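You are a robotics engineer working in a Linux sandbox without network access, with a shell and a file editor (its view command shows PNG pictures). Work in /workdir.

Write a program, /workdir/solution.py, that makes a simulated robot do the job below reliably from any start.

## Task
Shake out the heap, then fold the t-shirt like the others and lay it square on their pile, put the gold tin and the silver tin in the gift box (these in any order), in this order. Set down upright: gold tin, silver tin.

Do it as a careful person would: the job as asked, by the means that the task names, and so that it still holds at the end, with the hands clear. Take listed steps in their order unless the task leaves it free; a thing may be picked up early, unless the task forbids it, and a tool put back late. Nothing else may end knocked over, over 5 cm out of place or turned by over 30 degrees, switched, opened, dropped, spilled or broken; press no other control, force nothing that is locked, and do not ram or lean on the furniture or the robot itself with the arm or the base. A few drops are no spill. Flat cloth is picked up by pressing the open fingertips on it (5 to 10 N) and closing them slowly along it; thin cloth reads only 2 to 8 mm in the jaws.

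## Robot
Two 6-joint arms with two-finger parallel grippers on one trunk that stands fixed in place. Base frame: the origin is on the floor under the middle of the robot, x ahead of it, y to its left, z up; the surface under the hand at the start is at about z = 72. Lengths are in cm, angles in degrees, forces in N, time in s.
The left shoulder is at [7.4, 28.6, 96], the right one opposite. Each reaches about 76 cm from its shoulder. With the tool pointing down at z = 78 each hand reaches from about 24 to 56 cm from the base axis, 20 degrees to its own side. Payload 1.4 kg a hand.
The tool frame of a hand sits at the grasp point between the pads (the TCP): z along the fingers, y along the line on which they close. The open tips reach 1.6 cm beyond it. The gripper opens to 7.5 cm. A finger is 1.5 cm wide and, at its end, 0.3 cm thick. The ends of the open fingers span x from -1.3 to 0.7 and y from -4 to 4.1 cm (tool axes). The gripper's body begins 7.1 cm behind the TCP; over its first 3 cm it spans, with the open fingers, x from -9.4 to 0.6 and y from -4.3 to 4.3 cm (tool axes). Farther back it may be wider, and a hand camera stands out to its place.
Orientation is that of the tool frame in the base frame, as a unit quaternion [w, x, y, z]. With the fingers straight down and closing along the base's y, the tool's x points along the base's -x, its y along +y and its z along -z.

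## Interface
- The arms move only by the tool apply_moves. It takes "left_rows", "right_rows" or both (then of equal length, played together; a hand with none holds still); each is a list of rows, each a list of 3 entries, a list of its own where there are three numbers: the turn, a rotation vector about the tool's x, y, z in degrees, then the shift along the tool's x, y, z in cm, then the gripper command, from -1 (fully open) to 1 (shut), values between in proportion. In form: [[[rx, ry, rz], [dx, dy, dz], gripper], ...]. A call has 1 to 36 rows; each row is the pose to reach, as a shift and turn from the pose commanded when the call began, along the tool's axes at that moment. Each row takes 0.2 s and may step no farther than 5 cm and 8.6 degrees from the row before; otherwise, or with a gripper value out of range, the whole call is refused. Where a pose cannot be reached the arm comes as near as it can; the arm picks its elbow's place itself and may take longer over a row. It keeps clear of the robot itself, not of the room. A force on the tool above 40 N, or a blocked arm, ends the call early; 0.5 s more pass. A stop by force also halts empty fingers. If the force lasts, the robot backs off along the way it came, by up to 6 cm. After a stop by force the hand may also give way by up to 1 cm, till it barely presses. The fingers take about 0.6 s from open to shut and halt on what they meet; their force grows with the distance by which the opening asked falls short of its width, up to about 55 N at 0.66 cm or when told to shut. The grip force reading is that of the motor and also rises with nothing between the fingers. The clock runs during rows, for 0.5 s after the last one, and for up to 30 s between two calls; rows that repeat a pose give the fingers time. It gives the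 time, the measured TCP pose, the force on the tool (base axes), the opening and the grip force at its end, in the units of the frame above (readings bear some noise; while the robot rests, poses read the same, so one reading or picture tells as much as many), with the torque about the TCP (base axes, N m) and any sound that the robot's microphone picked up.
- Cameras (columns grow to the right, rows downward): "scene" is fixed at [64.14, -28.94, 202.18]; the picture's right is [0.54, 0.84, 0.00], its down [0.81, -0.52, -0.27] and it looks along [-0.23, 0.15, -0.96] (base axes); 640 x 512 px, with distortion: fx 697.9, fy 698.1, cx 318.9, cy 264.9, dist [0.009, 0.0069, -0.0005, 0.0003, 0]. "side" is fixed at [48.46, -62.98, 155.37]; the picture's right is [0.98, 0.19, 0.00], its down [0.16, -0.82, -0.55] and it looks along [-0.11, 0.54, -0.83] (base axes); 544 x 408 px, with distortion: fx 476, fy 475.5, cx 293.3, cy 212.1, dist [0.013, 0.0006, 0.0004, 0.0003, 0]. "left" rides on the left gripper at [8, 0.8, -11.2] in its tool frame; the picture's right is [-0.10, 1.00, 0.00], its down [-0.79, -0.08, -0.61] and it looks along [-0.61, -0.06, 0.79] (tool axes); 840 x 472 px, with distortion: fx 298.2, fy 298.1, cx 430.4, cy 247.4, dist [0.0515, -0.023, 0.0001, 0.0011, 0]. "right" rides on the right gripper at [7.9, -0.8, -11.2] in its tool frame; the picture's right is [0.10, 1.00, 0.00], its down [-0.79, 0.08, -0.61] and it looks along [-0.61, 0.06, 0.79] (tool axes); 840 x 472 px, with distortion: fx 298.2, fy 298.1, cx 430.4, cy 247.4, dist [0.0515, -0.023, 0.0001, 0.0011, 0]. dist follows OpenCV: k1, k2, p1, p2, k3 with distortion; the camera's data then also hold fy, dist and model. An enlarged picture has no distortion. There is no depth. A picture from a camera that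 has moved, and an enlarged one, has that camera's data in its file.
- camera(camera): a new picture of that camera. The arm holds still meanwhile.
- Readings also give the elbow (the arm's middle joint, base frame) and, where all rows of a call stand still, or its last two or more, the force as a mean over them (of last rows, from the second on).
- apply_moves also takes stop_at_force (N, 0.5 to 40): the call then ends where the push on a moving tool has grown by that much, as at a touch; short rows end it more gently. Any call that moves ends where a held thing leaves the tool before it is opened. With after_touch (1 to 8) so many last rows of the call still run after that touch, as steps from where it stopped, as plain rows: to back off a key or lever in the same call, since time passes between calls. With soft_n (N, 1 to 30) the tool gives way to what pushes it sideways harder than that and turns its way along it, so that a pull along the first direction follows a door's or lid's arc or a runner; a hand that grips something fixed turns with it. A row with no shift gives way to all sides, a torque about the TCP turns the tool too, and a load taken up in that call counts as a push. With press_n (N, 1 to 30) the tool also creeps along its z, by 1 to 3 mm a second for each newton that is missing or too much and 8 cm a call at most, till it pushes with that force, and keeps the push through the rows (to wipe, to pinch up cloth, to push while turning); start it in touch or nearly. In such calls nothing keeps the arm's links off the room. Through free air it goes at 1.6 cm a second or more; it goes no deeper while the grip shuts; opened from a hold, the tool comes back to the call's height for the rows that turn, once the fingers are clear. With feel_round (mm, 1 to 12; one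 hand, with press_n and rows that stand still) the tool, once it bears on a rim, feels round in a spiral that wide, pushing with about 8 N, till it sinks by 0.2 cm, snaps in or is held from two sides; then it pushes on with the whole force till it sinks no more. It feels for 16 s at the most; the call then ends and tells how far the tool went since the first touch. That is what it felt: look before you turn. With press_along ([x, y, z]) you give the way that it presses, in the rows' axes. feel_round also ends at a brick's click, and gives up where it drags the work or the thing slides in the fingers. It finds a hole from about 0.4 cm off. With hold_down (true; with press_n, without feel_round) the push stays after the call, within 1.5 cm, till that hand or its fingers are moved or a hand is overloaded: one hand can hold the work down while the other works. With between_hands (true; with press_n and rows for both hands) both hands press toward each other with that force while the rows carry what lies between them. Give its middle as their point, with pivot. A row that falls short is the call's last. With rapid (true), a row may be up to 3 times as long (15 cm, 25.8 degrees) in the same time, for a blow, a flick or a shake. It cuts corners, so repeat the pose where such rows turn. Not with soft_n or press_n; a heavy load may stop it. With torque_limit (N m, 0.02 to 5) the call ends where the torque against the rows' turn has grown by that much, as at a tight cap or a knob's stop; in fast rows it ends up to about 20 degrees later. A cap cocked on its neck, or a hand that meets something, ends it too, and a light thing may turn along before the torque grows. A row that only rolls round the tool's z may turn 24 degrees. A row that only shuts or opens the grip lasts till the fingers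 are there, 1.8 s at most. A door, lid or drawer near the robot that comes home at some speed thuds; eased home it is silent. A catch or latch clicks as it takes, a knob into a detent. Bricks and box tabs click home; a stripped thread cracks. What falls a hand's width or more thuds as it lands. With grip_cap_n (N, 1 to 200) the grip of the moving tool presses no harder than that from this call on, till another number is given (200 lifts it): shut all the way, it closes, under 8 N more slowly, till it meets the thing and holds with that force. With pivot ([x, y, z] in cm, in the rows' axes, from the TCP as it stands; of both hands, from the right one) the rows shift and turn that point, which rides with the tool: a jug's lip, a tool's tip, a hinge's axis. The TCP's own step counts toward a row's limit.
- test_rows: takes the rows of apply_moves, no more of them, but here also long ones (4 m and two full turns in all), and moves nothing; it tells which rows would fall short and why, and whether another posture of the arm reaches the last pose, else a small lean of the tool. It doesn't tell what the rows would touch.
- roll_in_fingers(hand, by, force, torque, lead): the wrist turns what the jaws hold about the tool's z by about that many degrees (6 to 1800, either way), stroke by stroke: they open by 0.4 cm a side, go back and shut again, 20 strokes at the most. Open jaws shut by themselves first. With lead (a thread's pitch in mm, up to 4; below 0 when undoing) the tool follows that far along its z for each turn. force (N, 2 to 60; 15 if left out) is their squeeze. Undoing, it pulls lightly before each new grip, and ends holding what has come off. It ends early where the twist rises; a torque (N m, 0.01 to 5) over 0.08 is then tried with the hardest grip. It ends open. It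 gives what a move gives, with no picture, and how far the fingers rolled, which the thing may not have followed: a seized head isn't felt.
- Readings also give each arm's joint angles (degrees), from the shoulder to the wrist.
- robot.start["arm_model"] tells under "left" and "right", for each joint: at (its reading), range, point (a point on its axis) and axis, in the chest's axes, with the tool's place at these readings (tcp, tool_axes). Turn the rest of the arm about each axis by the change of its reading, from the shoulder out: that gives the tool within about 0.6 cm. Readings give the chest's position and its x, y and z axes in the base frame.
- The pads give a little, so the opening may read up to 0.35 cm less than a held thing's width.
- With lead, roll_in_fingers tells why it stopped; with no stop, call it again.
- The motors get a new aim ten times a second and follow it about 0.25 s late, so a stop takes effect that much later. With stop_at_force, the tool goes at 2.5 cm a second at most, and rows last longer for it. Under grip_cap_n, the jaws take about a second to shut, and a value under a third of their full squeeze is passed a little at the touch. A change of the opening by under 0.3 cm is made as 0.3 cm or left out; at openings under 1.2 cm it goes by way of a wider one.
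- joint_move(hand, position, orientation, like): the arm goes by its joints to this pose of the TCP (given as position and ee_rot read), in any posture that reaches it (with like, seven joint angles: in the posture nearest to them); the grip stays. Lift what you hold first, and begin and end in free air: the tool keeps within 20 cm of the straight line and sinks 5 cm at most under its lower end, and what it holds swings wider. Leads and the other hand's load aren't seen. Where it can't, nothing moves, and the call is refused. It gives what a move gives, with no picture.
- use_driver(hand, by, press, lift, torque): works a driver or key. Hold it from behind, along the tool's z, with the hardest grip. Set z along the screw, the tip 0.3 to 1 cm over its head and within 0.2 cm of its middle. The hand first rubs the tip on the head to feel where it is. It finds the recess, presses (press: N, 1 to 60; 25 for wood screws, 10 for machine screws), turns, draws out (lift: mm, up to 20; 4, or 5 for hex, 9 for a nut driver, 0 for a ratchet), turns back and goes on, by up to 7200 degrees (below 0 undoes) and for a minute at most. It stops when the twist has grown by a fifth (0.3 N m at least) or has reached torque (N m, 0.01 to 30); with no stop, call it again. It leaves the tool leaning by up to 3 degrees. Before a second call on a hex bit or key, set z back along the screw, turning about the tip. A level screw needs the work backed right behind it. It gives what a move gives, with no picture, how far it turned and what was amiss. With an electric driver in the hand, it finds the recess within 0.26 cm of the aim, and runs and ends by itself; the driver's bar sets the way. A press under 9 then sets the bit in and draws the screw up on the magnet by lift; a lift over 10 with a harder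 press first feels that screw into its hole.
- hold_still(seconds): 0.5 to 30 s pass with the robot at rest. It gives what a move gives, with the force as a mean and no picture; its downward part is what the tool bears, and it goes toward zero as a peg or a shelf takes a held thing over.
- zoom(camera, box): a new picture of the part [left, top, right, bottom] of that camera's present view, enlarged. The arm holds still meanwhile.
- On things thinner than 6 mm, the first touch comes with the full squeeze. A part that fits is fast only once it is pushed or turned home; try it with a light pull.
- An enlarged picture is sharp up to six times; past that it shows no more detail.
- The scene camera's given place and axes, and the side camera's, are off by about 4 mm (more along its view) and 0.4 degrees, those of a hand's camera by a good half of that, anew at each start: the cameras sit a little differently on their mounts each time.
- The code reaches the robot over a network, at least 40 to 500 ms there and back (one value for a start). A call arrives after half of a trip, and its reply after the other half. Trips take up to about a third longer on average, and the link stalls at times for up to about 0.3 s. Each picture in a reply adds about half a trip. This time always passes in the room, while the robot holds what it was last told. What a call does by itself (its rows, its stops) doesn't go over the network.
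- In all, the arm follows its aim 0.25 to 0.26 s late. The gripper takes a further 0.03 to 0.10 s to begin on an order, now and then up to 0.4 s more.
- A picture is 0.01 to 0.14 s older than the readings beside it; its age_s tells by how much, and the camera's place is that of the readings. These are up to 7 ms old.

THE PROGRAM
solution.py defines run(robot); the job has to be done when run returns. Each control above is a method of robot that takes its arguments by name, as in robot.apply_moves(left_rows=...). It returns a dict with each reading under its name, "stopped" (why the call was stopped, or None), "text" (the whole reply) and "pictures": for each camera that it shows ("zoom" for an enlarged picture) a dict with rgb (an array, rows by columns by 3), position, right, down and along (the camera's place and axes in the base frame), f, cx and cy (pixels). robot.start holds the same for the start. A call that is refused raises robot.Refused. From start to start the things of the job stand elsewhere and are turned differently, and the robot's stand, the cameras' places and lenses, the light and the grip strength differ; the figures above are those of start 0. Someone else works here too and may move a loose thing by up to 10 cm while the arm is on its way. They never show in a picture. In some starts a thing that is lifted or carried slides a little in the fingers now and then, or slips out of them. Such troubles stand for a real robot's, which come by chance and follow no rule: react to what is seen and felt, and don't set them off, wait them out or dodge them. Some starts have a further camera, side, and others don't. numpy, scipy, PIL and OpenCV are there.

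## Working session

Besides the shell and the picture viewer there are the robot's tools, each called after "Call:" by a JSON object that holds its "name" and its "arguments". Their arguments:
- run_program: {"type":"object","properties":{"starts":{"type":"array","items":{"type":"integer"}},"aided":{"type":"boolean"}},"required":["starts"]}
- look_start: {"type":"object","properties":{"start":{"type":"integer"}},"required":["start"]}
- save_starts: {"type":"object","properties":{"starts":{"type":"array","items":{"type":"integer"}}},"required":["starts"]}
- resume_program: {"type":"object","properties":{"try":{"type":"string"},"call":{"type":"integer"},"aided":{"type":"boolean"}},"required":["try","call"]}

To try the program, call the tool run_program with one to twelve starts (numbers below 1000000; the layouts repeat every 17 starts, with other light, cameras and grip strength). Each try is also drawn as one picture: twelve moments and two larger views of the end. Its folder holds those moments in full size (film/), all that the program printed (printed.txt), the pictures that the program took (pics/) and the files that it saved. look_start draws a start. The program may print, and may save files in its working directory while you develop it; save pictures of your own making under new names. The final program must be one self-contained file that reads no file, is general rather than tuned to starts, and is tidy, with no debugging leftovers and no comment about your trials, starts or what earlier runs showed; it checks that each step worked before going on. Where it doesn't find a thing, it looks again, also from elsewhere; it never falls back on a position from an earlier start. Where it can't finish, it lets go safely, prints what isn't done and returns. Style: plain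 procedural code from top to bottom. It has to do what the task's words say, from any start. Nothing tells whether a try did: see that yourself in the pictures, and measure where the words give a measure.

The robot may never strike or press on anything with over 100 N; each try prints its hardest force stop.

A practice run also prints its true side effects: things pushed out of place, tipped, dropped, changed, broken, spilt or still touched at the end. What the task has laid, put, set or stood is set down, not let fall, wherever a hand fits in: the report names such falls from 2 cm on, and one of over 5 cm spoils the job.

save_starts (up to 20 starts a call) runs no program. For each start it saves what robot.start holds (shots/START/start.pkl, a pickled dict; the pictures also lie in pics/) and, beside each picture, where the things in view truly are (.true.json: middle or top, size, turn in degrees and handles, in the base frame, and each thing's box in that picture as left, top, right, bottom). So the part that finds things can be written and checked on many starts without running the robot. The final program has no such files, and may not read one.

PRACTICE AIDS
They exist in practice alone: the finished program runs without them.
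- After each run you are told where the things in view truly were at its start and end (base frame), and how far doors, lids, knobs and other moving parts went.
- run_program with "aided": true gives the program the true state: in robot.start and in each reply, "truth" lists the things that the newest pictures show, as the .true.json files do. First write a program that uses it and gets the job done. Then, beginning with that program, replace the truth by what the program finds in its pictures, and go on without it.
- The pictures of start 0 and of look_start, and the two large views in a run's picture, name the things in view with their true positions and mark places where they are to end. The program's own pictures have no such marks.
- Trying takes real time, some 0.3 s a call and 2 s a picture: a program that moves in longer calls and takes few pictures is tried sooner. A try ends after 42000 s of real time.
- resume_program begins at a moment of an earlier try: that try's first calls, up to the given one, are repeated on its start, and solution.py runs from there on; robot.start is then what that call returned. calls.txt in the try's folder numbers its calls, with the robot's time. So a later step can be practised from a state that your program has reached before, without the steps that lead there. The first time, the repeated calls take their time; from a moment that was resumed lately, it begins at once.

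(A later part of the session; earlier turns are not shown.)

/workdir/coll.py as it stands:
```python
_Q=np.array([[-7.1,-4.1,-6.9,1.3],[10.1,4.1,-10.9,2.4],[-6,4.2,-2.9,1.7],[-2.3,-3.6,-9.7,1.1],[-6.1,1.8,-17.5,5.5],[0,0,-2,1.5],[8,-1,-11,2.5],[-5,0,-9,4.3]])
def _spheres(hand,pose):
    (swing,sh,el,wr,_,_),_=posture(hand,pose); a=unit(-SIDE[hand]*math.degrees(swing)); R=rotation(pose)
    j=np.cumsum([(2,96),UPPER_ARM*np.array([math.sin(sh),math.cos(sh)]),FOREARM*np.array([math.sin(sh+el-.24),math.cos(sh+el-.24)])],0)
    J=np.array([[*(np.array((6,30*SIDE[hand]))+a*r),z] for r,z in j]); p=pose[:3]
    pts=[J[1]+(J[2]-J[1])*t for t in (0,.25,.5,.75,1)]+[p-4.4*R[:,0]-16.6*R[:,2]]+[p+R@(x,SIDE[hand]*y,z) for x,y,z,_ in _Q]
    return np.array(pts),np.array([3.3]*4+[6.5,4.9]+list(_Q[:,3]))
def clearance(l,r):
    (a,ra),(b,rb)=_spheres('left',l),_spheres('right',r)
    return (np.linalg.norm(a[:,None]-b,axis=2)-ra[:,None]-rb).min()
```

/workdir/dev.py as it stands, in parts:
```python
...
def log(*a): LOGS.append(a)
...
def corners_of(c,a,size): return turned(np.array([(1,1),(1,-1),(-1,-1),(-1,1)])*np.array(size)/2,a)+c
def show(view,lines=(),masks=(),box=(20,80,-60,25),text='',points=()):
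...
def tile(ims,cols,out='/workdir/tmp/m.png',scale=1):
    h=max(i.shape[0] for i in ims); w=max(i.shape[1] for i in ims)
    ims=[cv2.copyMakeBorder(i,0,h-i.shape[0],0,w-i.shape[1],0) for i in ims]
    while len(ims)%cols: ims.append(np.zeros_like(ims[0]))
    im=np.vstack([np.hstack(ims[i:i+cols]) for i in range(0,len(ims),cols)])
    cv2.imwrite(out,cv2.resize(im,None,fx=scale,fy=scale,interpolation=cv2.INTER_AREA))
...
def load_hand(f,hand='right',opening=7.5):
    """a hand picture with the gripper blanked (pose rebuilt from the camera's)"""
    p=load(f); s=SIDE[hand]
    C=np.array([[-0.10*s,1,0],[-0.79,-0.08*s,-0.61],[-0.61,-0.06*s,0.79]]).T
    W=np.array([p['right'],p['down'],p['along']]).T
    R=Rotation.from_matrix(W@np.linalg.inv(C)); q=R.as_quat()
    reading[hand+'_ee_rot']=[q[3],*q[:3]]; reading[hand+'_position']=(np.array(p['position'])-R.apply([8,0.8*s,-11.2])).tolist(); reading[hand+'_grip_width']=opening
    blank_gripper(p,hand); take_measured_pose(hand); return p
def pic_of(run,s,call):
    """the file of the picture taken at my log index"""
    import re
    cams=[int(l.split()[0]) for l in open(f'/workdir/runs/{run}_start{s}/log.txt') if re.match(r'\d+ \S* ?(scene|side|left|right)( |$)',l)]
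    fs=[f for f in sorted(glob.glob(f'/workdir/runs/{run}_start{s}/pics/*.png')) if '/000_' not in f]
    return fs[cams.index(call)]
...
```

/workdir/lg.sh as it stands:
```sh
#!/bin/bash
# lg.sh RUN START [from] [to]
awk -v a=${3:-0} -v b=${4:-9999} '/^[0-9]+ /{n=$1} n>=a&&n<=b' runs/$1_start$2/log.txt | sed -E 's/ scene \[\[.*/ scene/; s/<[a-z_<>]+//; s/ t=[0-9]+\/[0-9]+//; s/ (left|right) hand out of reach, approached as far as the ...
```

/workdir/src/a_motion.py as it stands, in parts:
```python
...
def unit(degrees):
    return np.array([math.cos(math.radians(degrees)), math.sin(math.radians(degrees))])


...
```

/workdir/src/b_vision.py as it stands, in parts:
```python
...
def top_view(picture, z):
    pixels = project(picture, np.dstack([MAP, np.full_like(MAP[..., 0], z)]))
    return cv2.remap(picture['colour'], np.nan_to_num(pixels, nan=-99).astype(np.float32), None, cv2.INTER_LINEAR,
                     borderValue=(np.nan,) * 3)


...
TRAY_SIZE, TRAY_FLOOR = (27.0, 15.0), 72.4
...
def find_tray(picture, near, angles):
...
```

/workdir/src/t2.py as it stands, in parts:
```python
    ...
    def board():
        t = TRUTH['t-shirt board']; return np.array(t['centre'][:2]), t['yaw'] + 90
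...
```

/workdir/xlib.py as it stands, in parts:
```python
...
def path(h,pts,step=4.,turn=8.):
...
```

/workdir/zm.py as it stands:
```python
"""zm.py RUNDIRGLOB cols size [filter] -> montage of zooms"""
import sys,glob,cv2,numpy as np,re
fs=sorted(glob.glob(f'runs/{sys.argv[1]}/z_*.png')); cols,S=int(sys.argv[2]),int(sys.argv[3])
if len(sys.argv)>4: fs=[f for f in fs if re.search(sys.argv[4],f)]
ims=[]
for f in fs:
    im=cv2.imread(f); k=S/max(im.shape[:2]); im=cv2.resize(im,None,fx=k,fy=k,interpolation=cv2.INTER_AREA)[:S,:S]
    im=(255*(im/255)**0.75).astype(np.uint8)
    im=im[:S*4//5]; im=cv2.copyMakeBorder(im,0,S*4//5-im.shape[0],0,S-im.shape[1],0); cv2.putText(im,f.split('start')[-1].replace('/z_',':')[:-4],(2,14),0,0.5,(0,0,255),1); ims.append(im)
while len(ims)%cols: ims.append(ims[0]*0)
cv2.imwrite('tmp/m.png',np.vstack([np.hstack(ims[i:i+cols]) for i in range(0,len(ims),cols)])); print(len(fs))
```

View /workdir/tmp/m.png

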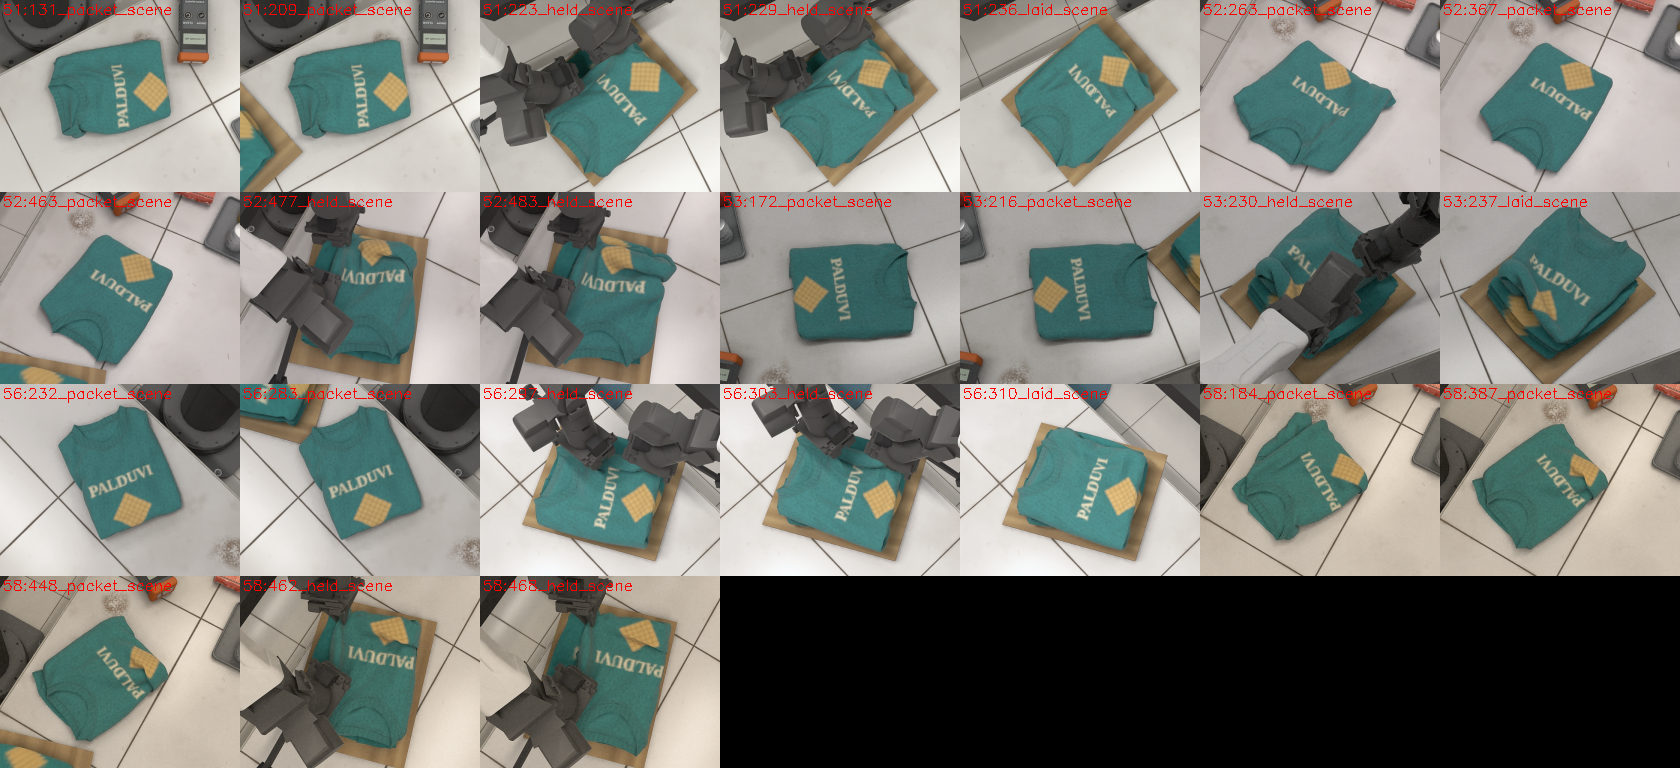

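```bash
cd /workdir && for a in "51 210 222" "56 284 296" "53 217 229" "52 464 476" "58 449 461"; do set -- $a; echo "== $1"; grep "^pile" runs/054_start$1/log.txt; W=190 ./lg.sh 054 $a | grep -E "^misfit|pinch.*w0|lift_packet|fold_sides" | sed -E 's/ e-?[0-9.]+,-?[0-9.]+,-?[0-9.]+//g'; done; echo; echo table; for a in "51 112 124" "53 153 165"; do W=190 ./lg.sh 054 $a | grep -E "pinch.*w0|take_side|fold_" | sed -E 's/ e-?[0-9.]+,-?[0-9.]+,-?[0-9.]+//g'; done
```

```text
== 51
pile [40.8, -30.2] -73.83 [[42.2, -29.2], -70.89]
misfit right [32.2, -1.2] [0.5, 1.5] 29.93
213 pinch r 35.3,-1.8,76.3,60,19,0 1° F-0,0,-0 w0.68
misfit left [36.8, 13.6] [1.0, -1.0] 24.56
217 pinch l 41.0,12.1,76.3,-108,19,0 2° F-1,-0,-1 w0.84
== 56
pile [42.7, -29.4] -60.4 [[43.8, -29.0], -55.99]
misfit right [31.2, -1.6] [0.2, 1.8] 33.99
287 pinch r 33.9,-2.1,76.3,56,19,0 1° F1,1,0 w0.78
misfit left [37.3, 12.6] [0.5, -0.8] 53.1
291 pinch l 41.1,11.5,76.1,-112,34,0 1° F0,-1,-0 w0.75
== 53
pile [42.1, -29.7] -69.88 [[41.8, -29.8], -68.78]
misfit right [33.3, -1.5] [0.5, 0.5] 15.94
220 pinch r 36.4,-3.0,76.3,62,19,0 0° F1,-0,-1 w0.67
misfit left [38.1, 13.2] [-0.8, -0.8] 48.54
224 pinch l 40.6,12.1,76.3,-106,19,0 2° F0,-1,-0 w0.77
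== 52
pile [43.5, -28.8] -73.25 [[41.8, -28.8], -76.01]
misfit right [34.8, -1.0] [-1.0, -0.5] 20.57
467 pinch r 36.6,-3.2,76.3,69,19,0 1° F1,1,0 w0.74
misfit left [38.2, 14.1] [-1.0, -1.5] 49.64
471 pinch l 40.5,12.6,76.3,-99,19,0 1° F0,-0,-2 w0.78
== 58
pile [41.8, -36.3] -71.67 [[42.5, -36.0], -74.1]
misfit right [31.7, -7.0] [0.8, 1.2] 34.58
452 pinch r 34.9,-8.0,76.3,56,19,0 1° F1,1,-1 w0.71
misfit left [37.4, 7.4] [0.8, 0.8] 49.63
456 pinch l 41.3,7.4,76.3,-112,19,0 1° F-1,-0,-1 w0.78

table
114 pinch l 51.5,4.0,76.4,15,14,0 1° F-3,3,0 w0.73
119 pinch r 36.5,1.2,76.3,15,22,0 1° F0,0,-0 w0.76
155 pinch l 54.4,1.2,76.3,13,24,0 1° F-1,1,0 w0.77
160 pinch r 39.3,0.0,76.3,13,22,0 1° F-0,-2,-1 w0.79
```

```bash
cd /workdir && for a in "51 218 221" "56 292 295" "53 225 228" "52 472 475" "58 457 460" "51 120 123" "53 161 164"; do set -- $a; echo "== $1"; W=190 ./lg.sh 054 $a | grep -E " l " | sed -E 's/ e-?[0-9.]+,-?[0-9.]+,-?[0-9.]+//g; s/carry//'; done
```

```text
== 51
218  l 46.4,11.5,112.4,-55,38,-53 1° F-2,0,-4 w0.81 | r 40.5,-4.1,112.4,52,38,20 1° F-0,-1,-2 w0.65
219  l 32.1,-22.1,111.8,-63,64,-10 2° F-1,0,-2 w0.81 | r 36.3,-37.5,112.5,1,28,93 3° F-1,2,1 w0.46
220  l 49.3,-17.2,99.9,-55,60,-19 2° F0,-2,-1 w0.81 | r 53.6,-33.0,100.4,33,34,72 2° F0,1,0 w0.46
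221  l 33.4,-22.2,83.9,-62,38,-12 1° F1,-4,-1 w0.81 | r 37.9,-37.4,84.2,37,12,58 2° F2,2,-0 w0.46
== 56
292  l 45.4,10.4,112.4,-55,38,-57 1° F-1,1,-2 w0.71 | r 38.7,-4.7,112.4,53,36,15 1° F1,2,0 w0.75
293  l 31.9,-23.2,111.8,-64,66,4 2° F-0,1,-2 w0.71 | r 40.1,-37.1,112.5,4,28,93 1° F-0,1,-2 w0.75
294  l 47.4,-14.6,100.0,-55,54,-5 1° F0,-0,0 w0.71 | r 55.8,-28.7,100.4,38,34,72 1° F0,-0,1 w0.75
295  l 33.0,-23.1,83.9,-63,38,3 2° F1,-1,0 w0.71 | r 41.5,-36.7,84.2,40,12,58 0° F-0,1,0 w0.75
== 53
225  l 45.4,11.9,112.4,-55,38,-51 2° F-2,1,-3 w0.77 | r 41.8,-5.1,112.4,50,38,24 1° F1,1,-0 w0.67
226  l 31.3,-22.1,111.8,-64,64,-6 3° F2,-2,-2 w0.74 | r 38.3,-38.4,112.5,1,28,93 5° F-2,4,1 w0.67
227  l 48.0,-16.1,100.0,-55,56,-15 3° F0,-1,-2 w0.74 | r 55.2,-32.7,100.4,33,34,72 5° F-1,3,-0 w0.67
228  l 32.5,-22.1,83.9,-63,38,-7 6° F3,-6,-0 w0.74 | r 39.9,-38.2,84.2,37,12,58 6° F1,4,-0 w0.67
== 52
472  l 45.5,12.9,112.4,-55,38,-44 1° F-3,-0,-3 w0.74 | r 42.6,-4.7,112.4,50,38,31 2° F-0,0,-1 w0.74
473  l 32.6,-21.1,111.9,-62,62,-11 2° F0,-3,-2 w0.74 | r 37.5,-37.9,112.5,1,28,93 4° F-1,5,1 w0.74
474  l 49.7,-16.0,99.9,-55,58,-18 3° F-0,-2,-1 w0.74 | r 54.8,-33.2,100.4,33,34,72 4° F-1,4,1 w0.74
475  l 33.9,-21.2,83.9,-61,38,-12 5° F3,-6,-2 w0.74 | r 39.1,-37.8,84.2,37,12,58 5° F1,3,0 w0.74
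== 58
457  l 46.9,6.2,112.4,-55,38,-57 1° F-2,0,-2 w0.78 | r 40.3,-10.8,112.4,45,34,23 1° F-0,0,-1 w0.71
458  l 32.6,-26.9,111.5,-65,74,-7 1° F1,-2,-1 w0.75 | r 38.0,-44.1,112.5,-9,28,93 3° F-1,3,-0 w0.71
459  l 49.5,-21.4,99.6,-55,70,-17 1° F1,-4,-1 w0.75 | r 55.0,-39.0,100.4,26,34,72 3° F1,3,1 w0.71
460  l 33.8,-26.9,83.7,-64,46,-8 3° F-0,1,0 w0.75 | r 39.5,-44.1,84.2,28,12,58 3° F1,1,-0 w0.71
== 51
120  l 48.5,12.6,100.6,-55,38,115 2° F1,-1,0 w0.70 | r 40.2,-3.6,100.8,62,20,-2 2° F1,0,-2 w0.76
121  l 45.5,13.8,105.6,-55,38,130 3° F1,-3,0 w0.70 | r 41.1,-4.2,105.8,52,24,23 3° F1,4,2 w0.76
122  l 62.4,9.4,94.5,-55,44,130 4° F-3,-4,-1 w0.70 | r 58.0,-9.1,94.6,57,38,18 4° F-2,2,-1 w0.76
123  l 41.1,14.7,77.3,-55,19,130 4° F1,-4,-0 w0.70 | r 37.0,-3.0,77.3,92,20,-17 7° F2,5,-0 w0.76
== 53
161  l 48.5,12.6,100.6,-55,38,115 2° F2,-1,0 w0.72 | r 40.2,-3.6,100.8,62,20,-2 1° F-1,-1,-2 w0.77
162  l 45.5,13.8,105.6,-55,38,130 2° F0,-2,-1 w0.72 | r 41.1,-4.2,105.8,52,24,23 2° F-0,2,-1 w0.77
163  l 62.4,9.4,94.5,-55,44,130 2° F-2,-2,-0 w0.72 | r 58.0,-9.1,94.6,57,38,18 2° F-1,2,-2 w0.77
164  l 41.1,14.7,77.3,-55,19,130 3° F1,-2,-1 w0.72 | r 37.0,-3.0,77.3,92,20,-17 3° F2,3,-0 w0.77
```

```bash
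cd /workdir && python3 zm.py '054_start5[1236]' 4 420 '(223_held|236_laid|297_held|310_laid|230_held|237_laid|477_held|483_held)_scene'
```

```text
8
```

View /workdir/tmp/m.png

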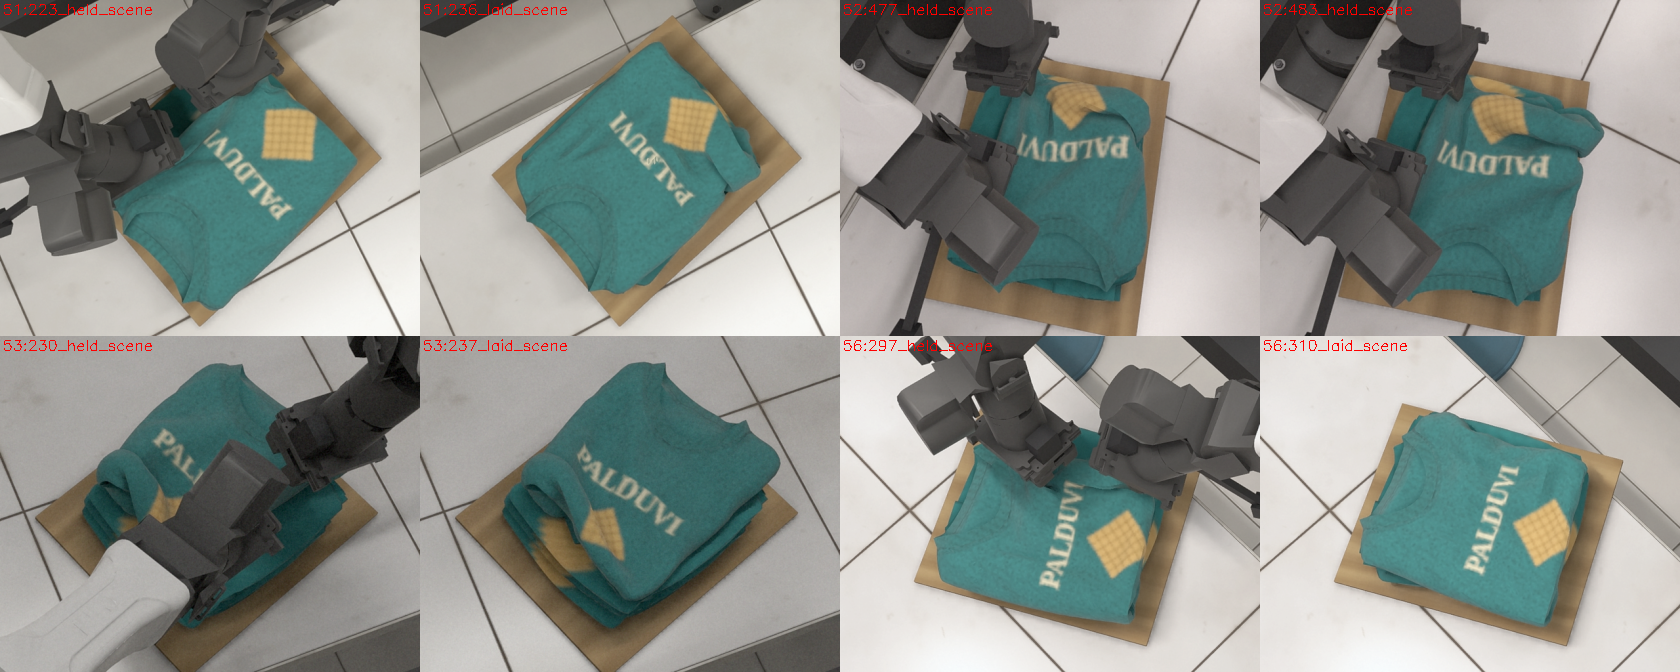

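```bash
cd /workdir && cat bd.sh; ./bd.sh 054 51 52 58
```

```text
#!/bin/bash
# bd.sh RUN starts : board poses and strokes
r=$1; shift
for s in "$@"; do echo -n "== $s: "; grep -E '^(board|stroke|TROUBLE.*board)|passed its limit|robot.s body' runs/${r}_start$s/log.txt | sed -E 's/^board \[\[[^]]*\], [^]]*\] //; s/^stroke (\S+) (\[[^]]*\]).*\], ([^]]*)\]/<\1 \2 \3>/; s/.*passed its limit.*/STOP/; s/.*robot.s body.*/BODY/; s/[][,]//g; s/\.[0-9]+//g' | paste -sd'|' | sed 's/|</</g; s/>|/>/g'; done
== 51: 48 -82 5 8<4 -0 13 -12> 0 -0 72|46 -75 -17 6<0 0 13 -33> 0 -0 72|46 -65 -34 7<-0 -0 13 -47> 0 0 72|45 -58 -45 5<-0 0 13 -57> 0 0 72|44 -49 -55 7<-1 -0 13 -65> 0 0 72|42 -39 -62 9<-1 1 12 -73> -0 -0 72|42 -30 -69 6<-3 1 3 -73> -0 -0 72|42 -30 -69 5<-5 0 3 -73> -0 -0 72|42 -29 -70 5|42 -29 -70 8<-1 -2 -12 -59> 0 -0 72|43 -39 -61 10<-1 -1 -12 -48> -0 -0 72|43 -51 -52 9<-2 -2 -12 -36> -0 -0 72|43 -61 -39 6<-4 0 -11 -24> -0 -0 72|45 -67 -30 7<-6 1 -12 -10> -0 -0 72|48 -75 -15 8<7 -2 -11 0> 0 0 72|50 -81 0 8
== 52: 45 -73 -1 9<0 -0 13 -18> -0 -0 73|45 -64 -20 7<-0 -0 13 -36> -0 -0 72|43 -53 -39 7<-1 0 13 -53> 0 0 71|40 -43 -54 7<-0 2 12 -67> 0 0 71|39 -34 -65 9<0 4 8 -75> 0 0 71|42 -29 -74 5<1 0 2 -75> 0 0 71|35 -31 -74 4|41 -29 -75 7|42 -29 -75 6<1 -0 2 -75> 0 0 71|36 -30 -75 4|41 -29 -75 9<2 0 2 -76> 0 0 71|35 -30 -75 3|41 -28 -75 7|41 -28 -76 4
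== 58: 47 -81 -6 7<0 -1 13 -22> 0 0 73|46 -72 -25 7<-0 -1 13 -40> -0 -0 72|44 -62 -42 7<-1 -0 13 -55> -0 -0 72|42 -51 -56 7<-1 1 12 -68> -0 -1 72|41 -40 -67 10<-2 2 7 -74> -1 -1 72|39 -37 -71 7<2 3 2 -77> -1 -1 72|42 -36 -74 7
```

```bash
cd /workdir && W=150 ./lg.sh 054 51 177 206 | grep -v " right$" | cut -c1-140;  W=150 ./lg.sh 054 52 420 441 | grep -v " right$" | cut -c1-140; python3 - <<'EOF'
from dev import *
fs=sorted(glob.glob('runs/054_start51/v_*board.png'))[5:9]+sorted(glob.glob('runs/054_start52/v_*board.png'))[5:9]
tile([cv2.imread(f) for f in fs],8)
EOF
```

```text
177 slide_board r 32.2,-28.5,88.0,3,0,0 e0.2,0.1,0.5 1° F-1,-0,-0 w7.51
board [[42.5, -40.6], -63.21] [[42.8, -39.5], -62.71] 9.44
179 drag_board r 34.0,-26.1,84.6,-34,19,61 e0.4,0.1,0.4 1° F-0,-0,0 w0.00
180 drag_board r 34.4,-27.0,76.4,-33,20,60 e0.0,0.1,0.0 0° F-0,0,0 w0.00
182 touch_down r 34.7,-27.5,74.0,-32,20,59 e0.0,0.1,0.4 1° F-2,1,4 w0.00
stroke -1.4 [1.5, 12.9] [[42.1, -27.7], -73.12] -0.12 -0.25 72.63
184 drag_board r 36.1,-14.9,75.4,-23,27,40 e-0.5,-0.5,-0.8 2° F1,1,-1 w0.00
185 drag_board r 35.6,-15.3,87.5,-23,27,40 e-0.1,0.1,-0.2 1° F-1,-0,-0 w0.00
186 slide_board r 33.9,-19.2,88.0,21,0,0 e0.1,0.3,0.7 1° F-1,1,-1 w7.51
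board [[42.2, -30.7], -70.77] [[42.0, -30.5], -69.77] 6.63
188 drag_board r 32.6,-17.0,84.6,-36,21,57 e0.4,0.0,0.4 1° F-0,-1,1 w0.00
189 drag_board r 32.9,-17.9,76.4,-37,21,57 e-0.1,0.3,-0.0 1° F1,0,1 w0.00
191 touch_down r 33.0,-18.2,74.0,-37,21,57 e0.0,0.0,0.4 1° F-2,2,5 w0.00
stroke -3.85 [1.0, 3.4] [[42.2, -27.6], -73.67] -0.38 -0.38 72.61
193 drag_board r 34.1,-15.2,75.4,-31,23,48 e-0.9,-1.4,-0.8 3° F-1,-0,0 w0.00
194 drag_board r 33.2,-16.7,87.6,-31,23,48 e0.5,0.9,-0.3 1° F-0,0,-1 w0.00
195 slide_board r 34.4,-16.9,88.0,25,0,0 e0.1,0.1,0.7 0° F-2,-0,-0 w7.51
board [[42.2, -28.4], -72.72] [[42.5, -30.2], -69.72] 5.34
197 drag_board r 31.7,-17.2,84.6,-40,20,60 e0.4,0.2,0.4 1° F0,0,1 w0.00
198 drag_board r 32.1,-18.2,76.4,-40,19,61 e-0.1,0.2,-0.2 1° F0,-1,1 w0.00
200 touch_down r 32.2,-18.5,74.0,-40,19,61 e0.2,-0.0,0.4 1° F-2,1,5 w0.00
stroke -5.33 [0.5, 3.2] [[42.3, -27.6], -73.26] -0.38 -0.44 72.59
202 drag_board r 32.7,-15.6,75.4,-37,21,54 e-0.6,-0.9,-0.7 2° F0,1,-1 w0.00
203 drag_board r 32.2,-16.6,87.7,-37,21,54 e0.1,0.4,-0.2 1° F-1,-1,-0 w0.00
204 slide_board r 34.5,-16.8,88.0,25,0,0 e0.2,0.2,0.6 1° F-2,0,-1 w7.51
board [[42.3, -28.3], -72.39] [[42.2, -29.2], -70.89] 5.24
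206 park r 22.0,-54.0,100.0,-56,8,0 e-0.1,0.1,-0.3 1° F-1,3,-1 w7.51
420 drag_board r 38.6,-14.7,76.3,-25,26,40 e0.5,0.8,0.6 1° F1,-0,0 w0.00
422 touch_down r 38.9,-15.7,73.9,-25,26,40 e0.2,-0.0,-0.1 1° F0,0,2 w0.00
423 touch_down r 38.9,-15.7,73.3,-25,26,40 e0.2,-0.1,0.3 1° F-1,-1,4 w0.00
stroke 1.04 [0.1, 2.4] [[41.9, -26.9], -75.52] 0.38 0.62 71.88
425 drag_board r 39.1,-14.1,74.6,-26,26,40 e-0.4,-1.1,-0.9 2° F2,-0,0 w0.00
426 drag_board r 38.7,-15.2,86.7,-26,26,40 e-0.0,0.6,-0.4 1° F-0,0,-1 w0.00
427 slide_board r 34.8,-15.9,88.0,26,0,0 e0.1,0.0,1.0 1° F-1,-1,-0 w7.50
board [[41.9, -27.5], -75.35] [[35.8, -31.0], -74.85] 4.82
429 slide_board r 28.5,-19.4,88.0,25,-5,0 e0.3,0.2,-0.4 1° F1,1,0 w7.50
board [[35.8, -31.0], -74.85] [[41.8, -29.5], -75.35] 7.81
431 slide_board r 34.6,-17.7,88.0,23,0,0 e-0.3,-0.1,0.2 0° F-1,-0,-0 w7.50
board [[41.8, -29.5], -75.35] [[42.0, -29.2], -75.35] 6.51
433 drag_board r 38.9,-13.6,84.5,-25,26,40 e-0.2,-0.2,-0.1 1° F-2,-0,0 w0.00
434 drag_board r 39.2,-14.5,76.3,-25,26,40 e0.6,0.6,0.5 1° F-1,1,0 w0.00
436 touch_down r 39.5,-15.6,73.9,-25,26,40 e0.3,-0.1,0.1 1° F-1,-0,1 w0.00
437 touch_down r 39.5,-15.6,73.3,-25,26,40 e0.3,-0.0,0.3 1° F-0,-0,4 w0.00
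438 touch_down r 39.5,-15.6,72.7,-25,26,40 e0.3,-0.0,0.8 1° F-3,0,7 w0.00
stroke 1.53 [-0.0, 2.3] [[41.9, -26.9], -75.75] 0.38 0.75 71.85
440 drag_board r 39.6,-14.1,74.6,-26,26,40 e-0.4,-0.9,-0.9 2° F-0,0,2 w0.00
441 drag_board r 39.2,-14.9,86.7,-26,26,40 e-0.0,0.6,-0.3 1° F0,1,-2 w0.00
```

View /workdir/tmp/m.png

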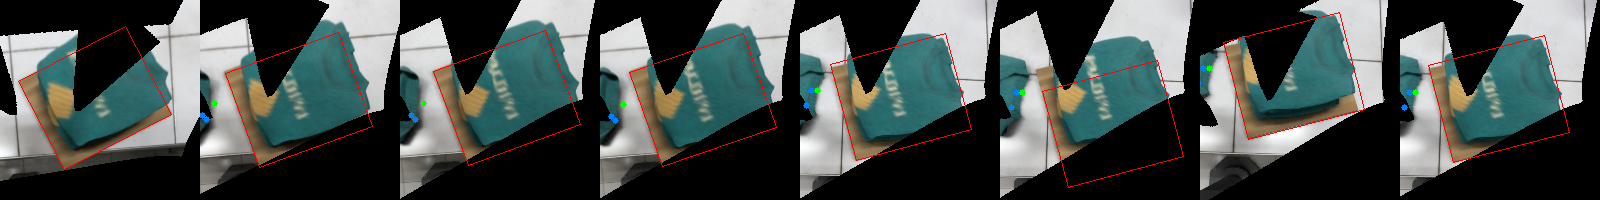

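```bash
cd /workdir && ls -d runs/*/pics | while read d; do n=$(ls $d | wc -l); [ $n -gt 20 ] && echo -n "$(echo $d | sed 's/runs.//; s/.pics//; s/_start/:/') "; done; echo; cat > tmp/trayset.py <<'EOF'
from dev import *
import re
def tray_cases():
    out=[]
    for d in sorted(glob.glob('/workdir/runs/0[345]*_start*')):
        run,s=d.split('/')[-1].split('_start')
        if not os.path.exists(d+'/log.txt') or len(glob.glob(d+'/pics/*.png'))<10: continue
        L=open(d+'/log.txt').read().split('\n')
        for i,l in enumerate(L):
            if re.match(r'\d+ slide_tray\S* left',l):
                m=re.search(r' l ([-\d.,]+) ',L[i-1])
                if not m: continue
                p=list(map(float,m.group(1).split(',')))
                if p[5]!=-90: continue
                try: out.append((run,s,int(l.split()[0]),pic_of(run,s,int(l.split()[0])),np.array(p[:2])+13.6*unit(p[3]),p[3]))
                except Exception as e: pass
    return out
EOF
cat > tmp/tray1.py <<'EOF'
exec(open('/workdir/tmp/trayset.py').read())
ims=[];qs=[]
for run,s,c,f,near,a in tray_cases():
    p=load_hand(f,'left'); fit=find_tray(p,near,np.arange(-40,41,5)+a)
    qs.append((fit[2] if fit else 0,run,s,c))
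    ims.append(show(top_view(p,72.7),[corners_of(*fit[:2],TRAY_SIZE)] if fit else [],box=(near[0]-22,near[0]+12,near[1]-15,near[1]+15),text=f'{run}:{s}:{c} %.2f'%qs[-1][0]))
o=np.argsort([q[0] for q in qs]); print(len(qs),[round(qs[i][0],2) for i in o])
tile([ims[i] for i in o[:28]],14)
EOF
python3 tmp/tray1.py
```

```text
049:10 049:11 049:4 049:5 050:35 050:36 050:37 050:39 050:4 050:40 050:41 050:42 050:43 050:44 051:42 052:42 053:42 054:51 054:52 054:53 054:55 054:56 054:58 054:62 054:63 
28 [0, 0, 0.27, 0.27, 0.28, 0.29, 0.3, 0.31, 0.31, 0.31, 0.32, 0.32, 0.34, 0.36, 0.37, 0.37, 0.38, 0.39, 0.39, 0.39, 0.4, 0.4, 0.41, 0.41, 0.41, 0.41, 0.43, 0.48]
```

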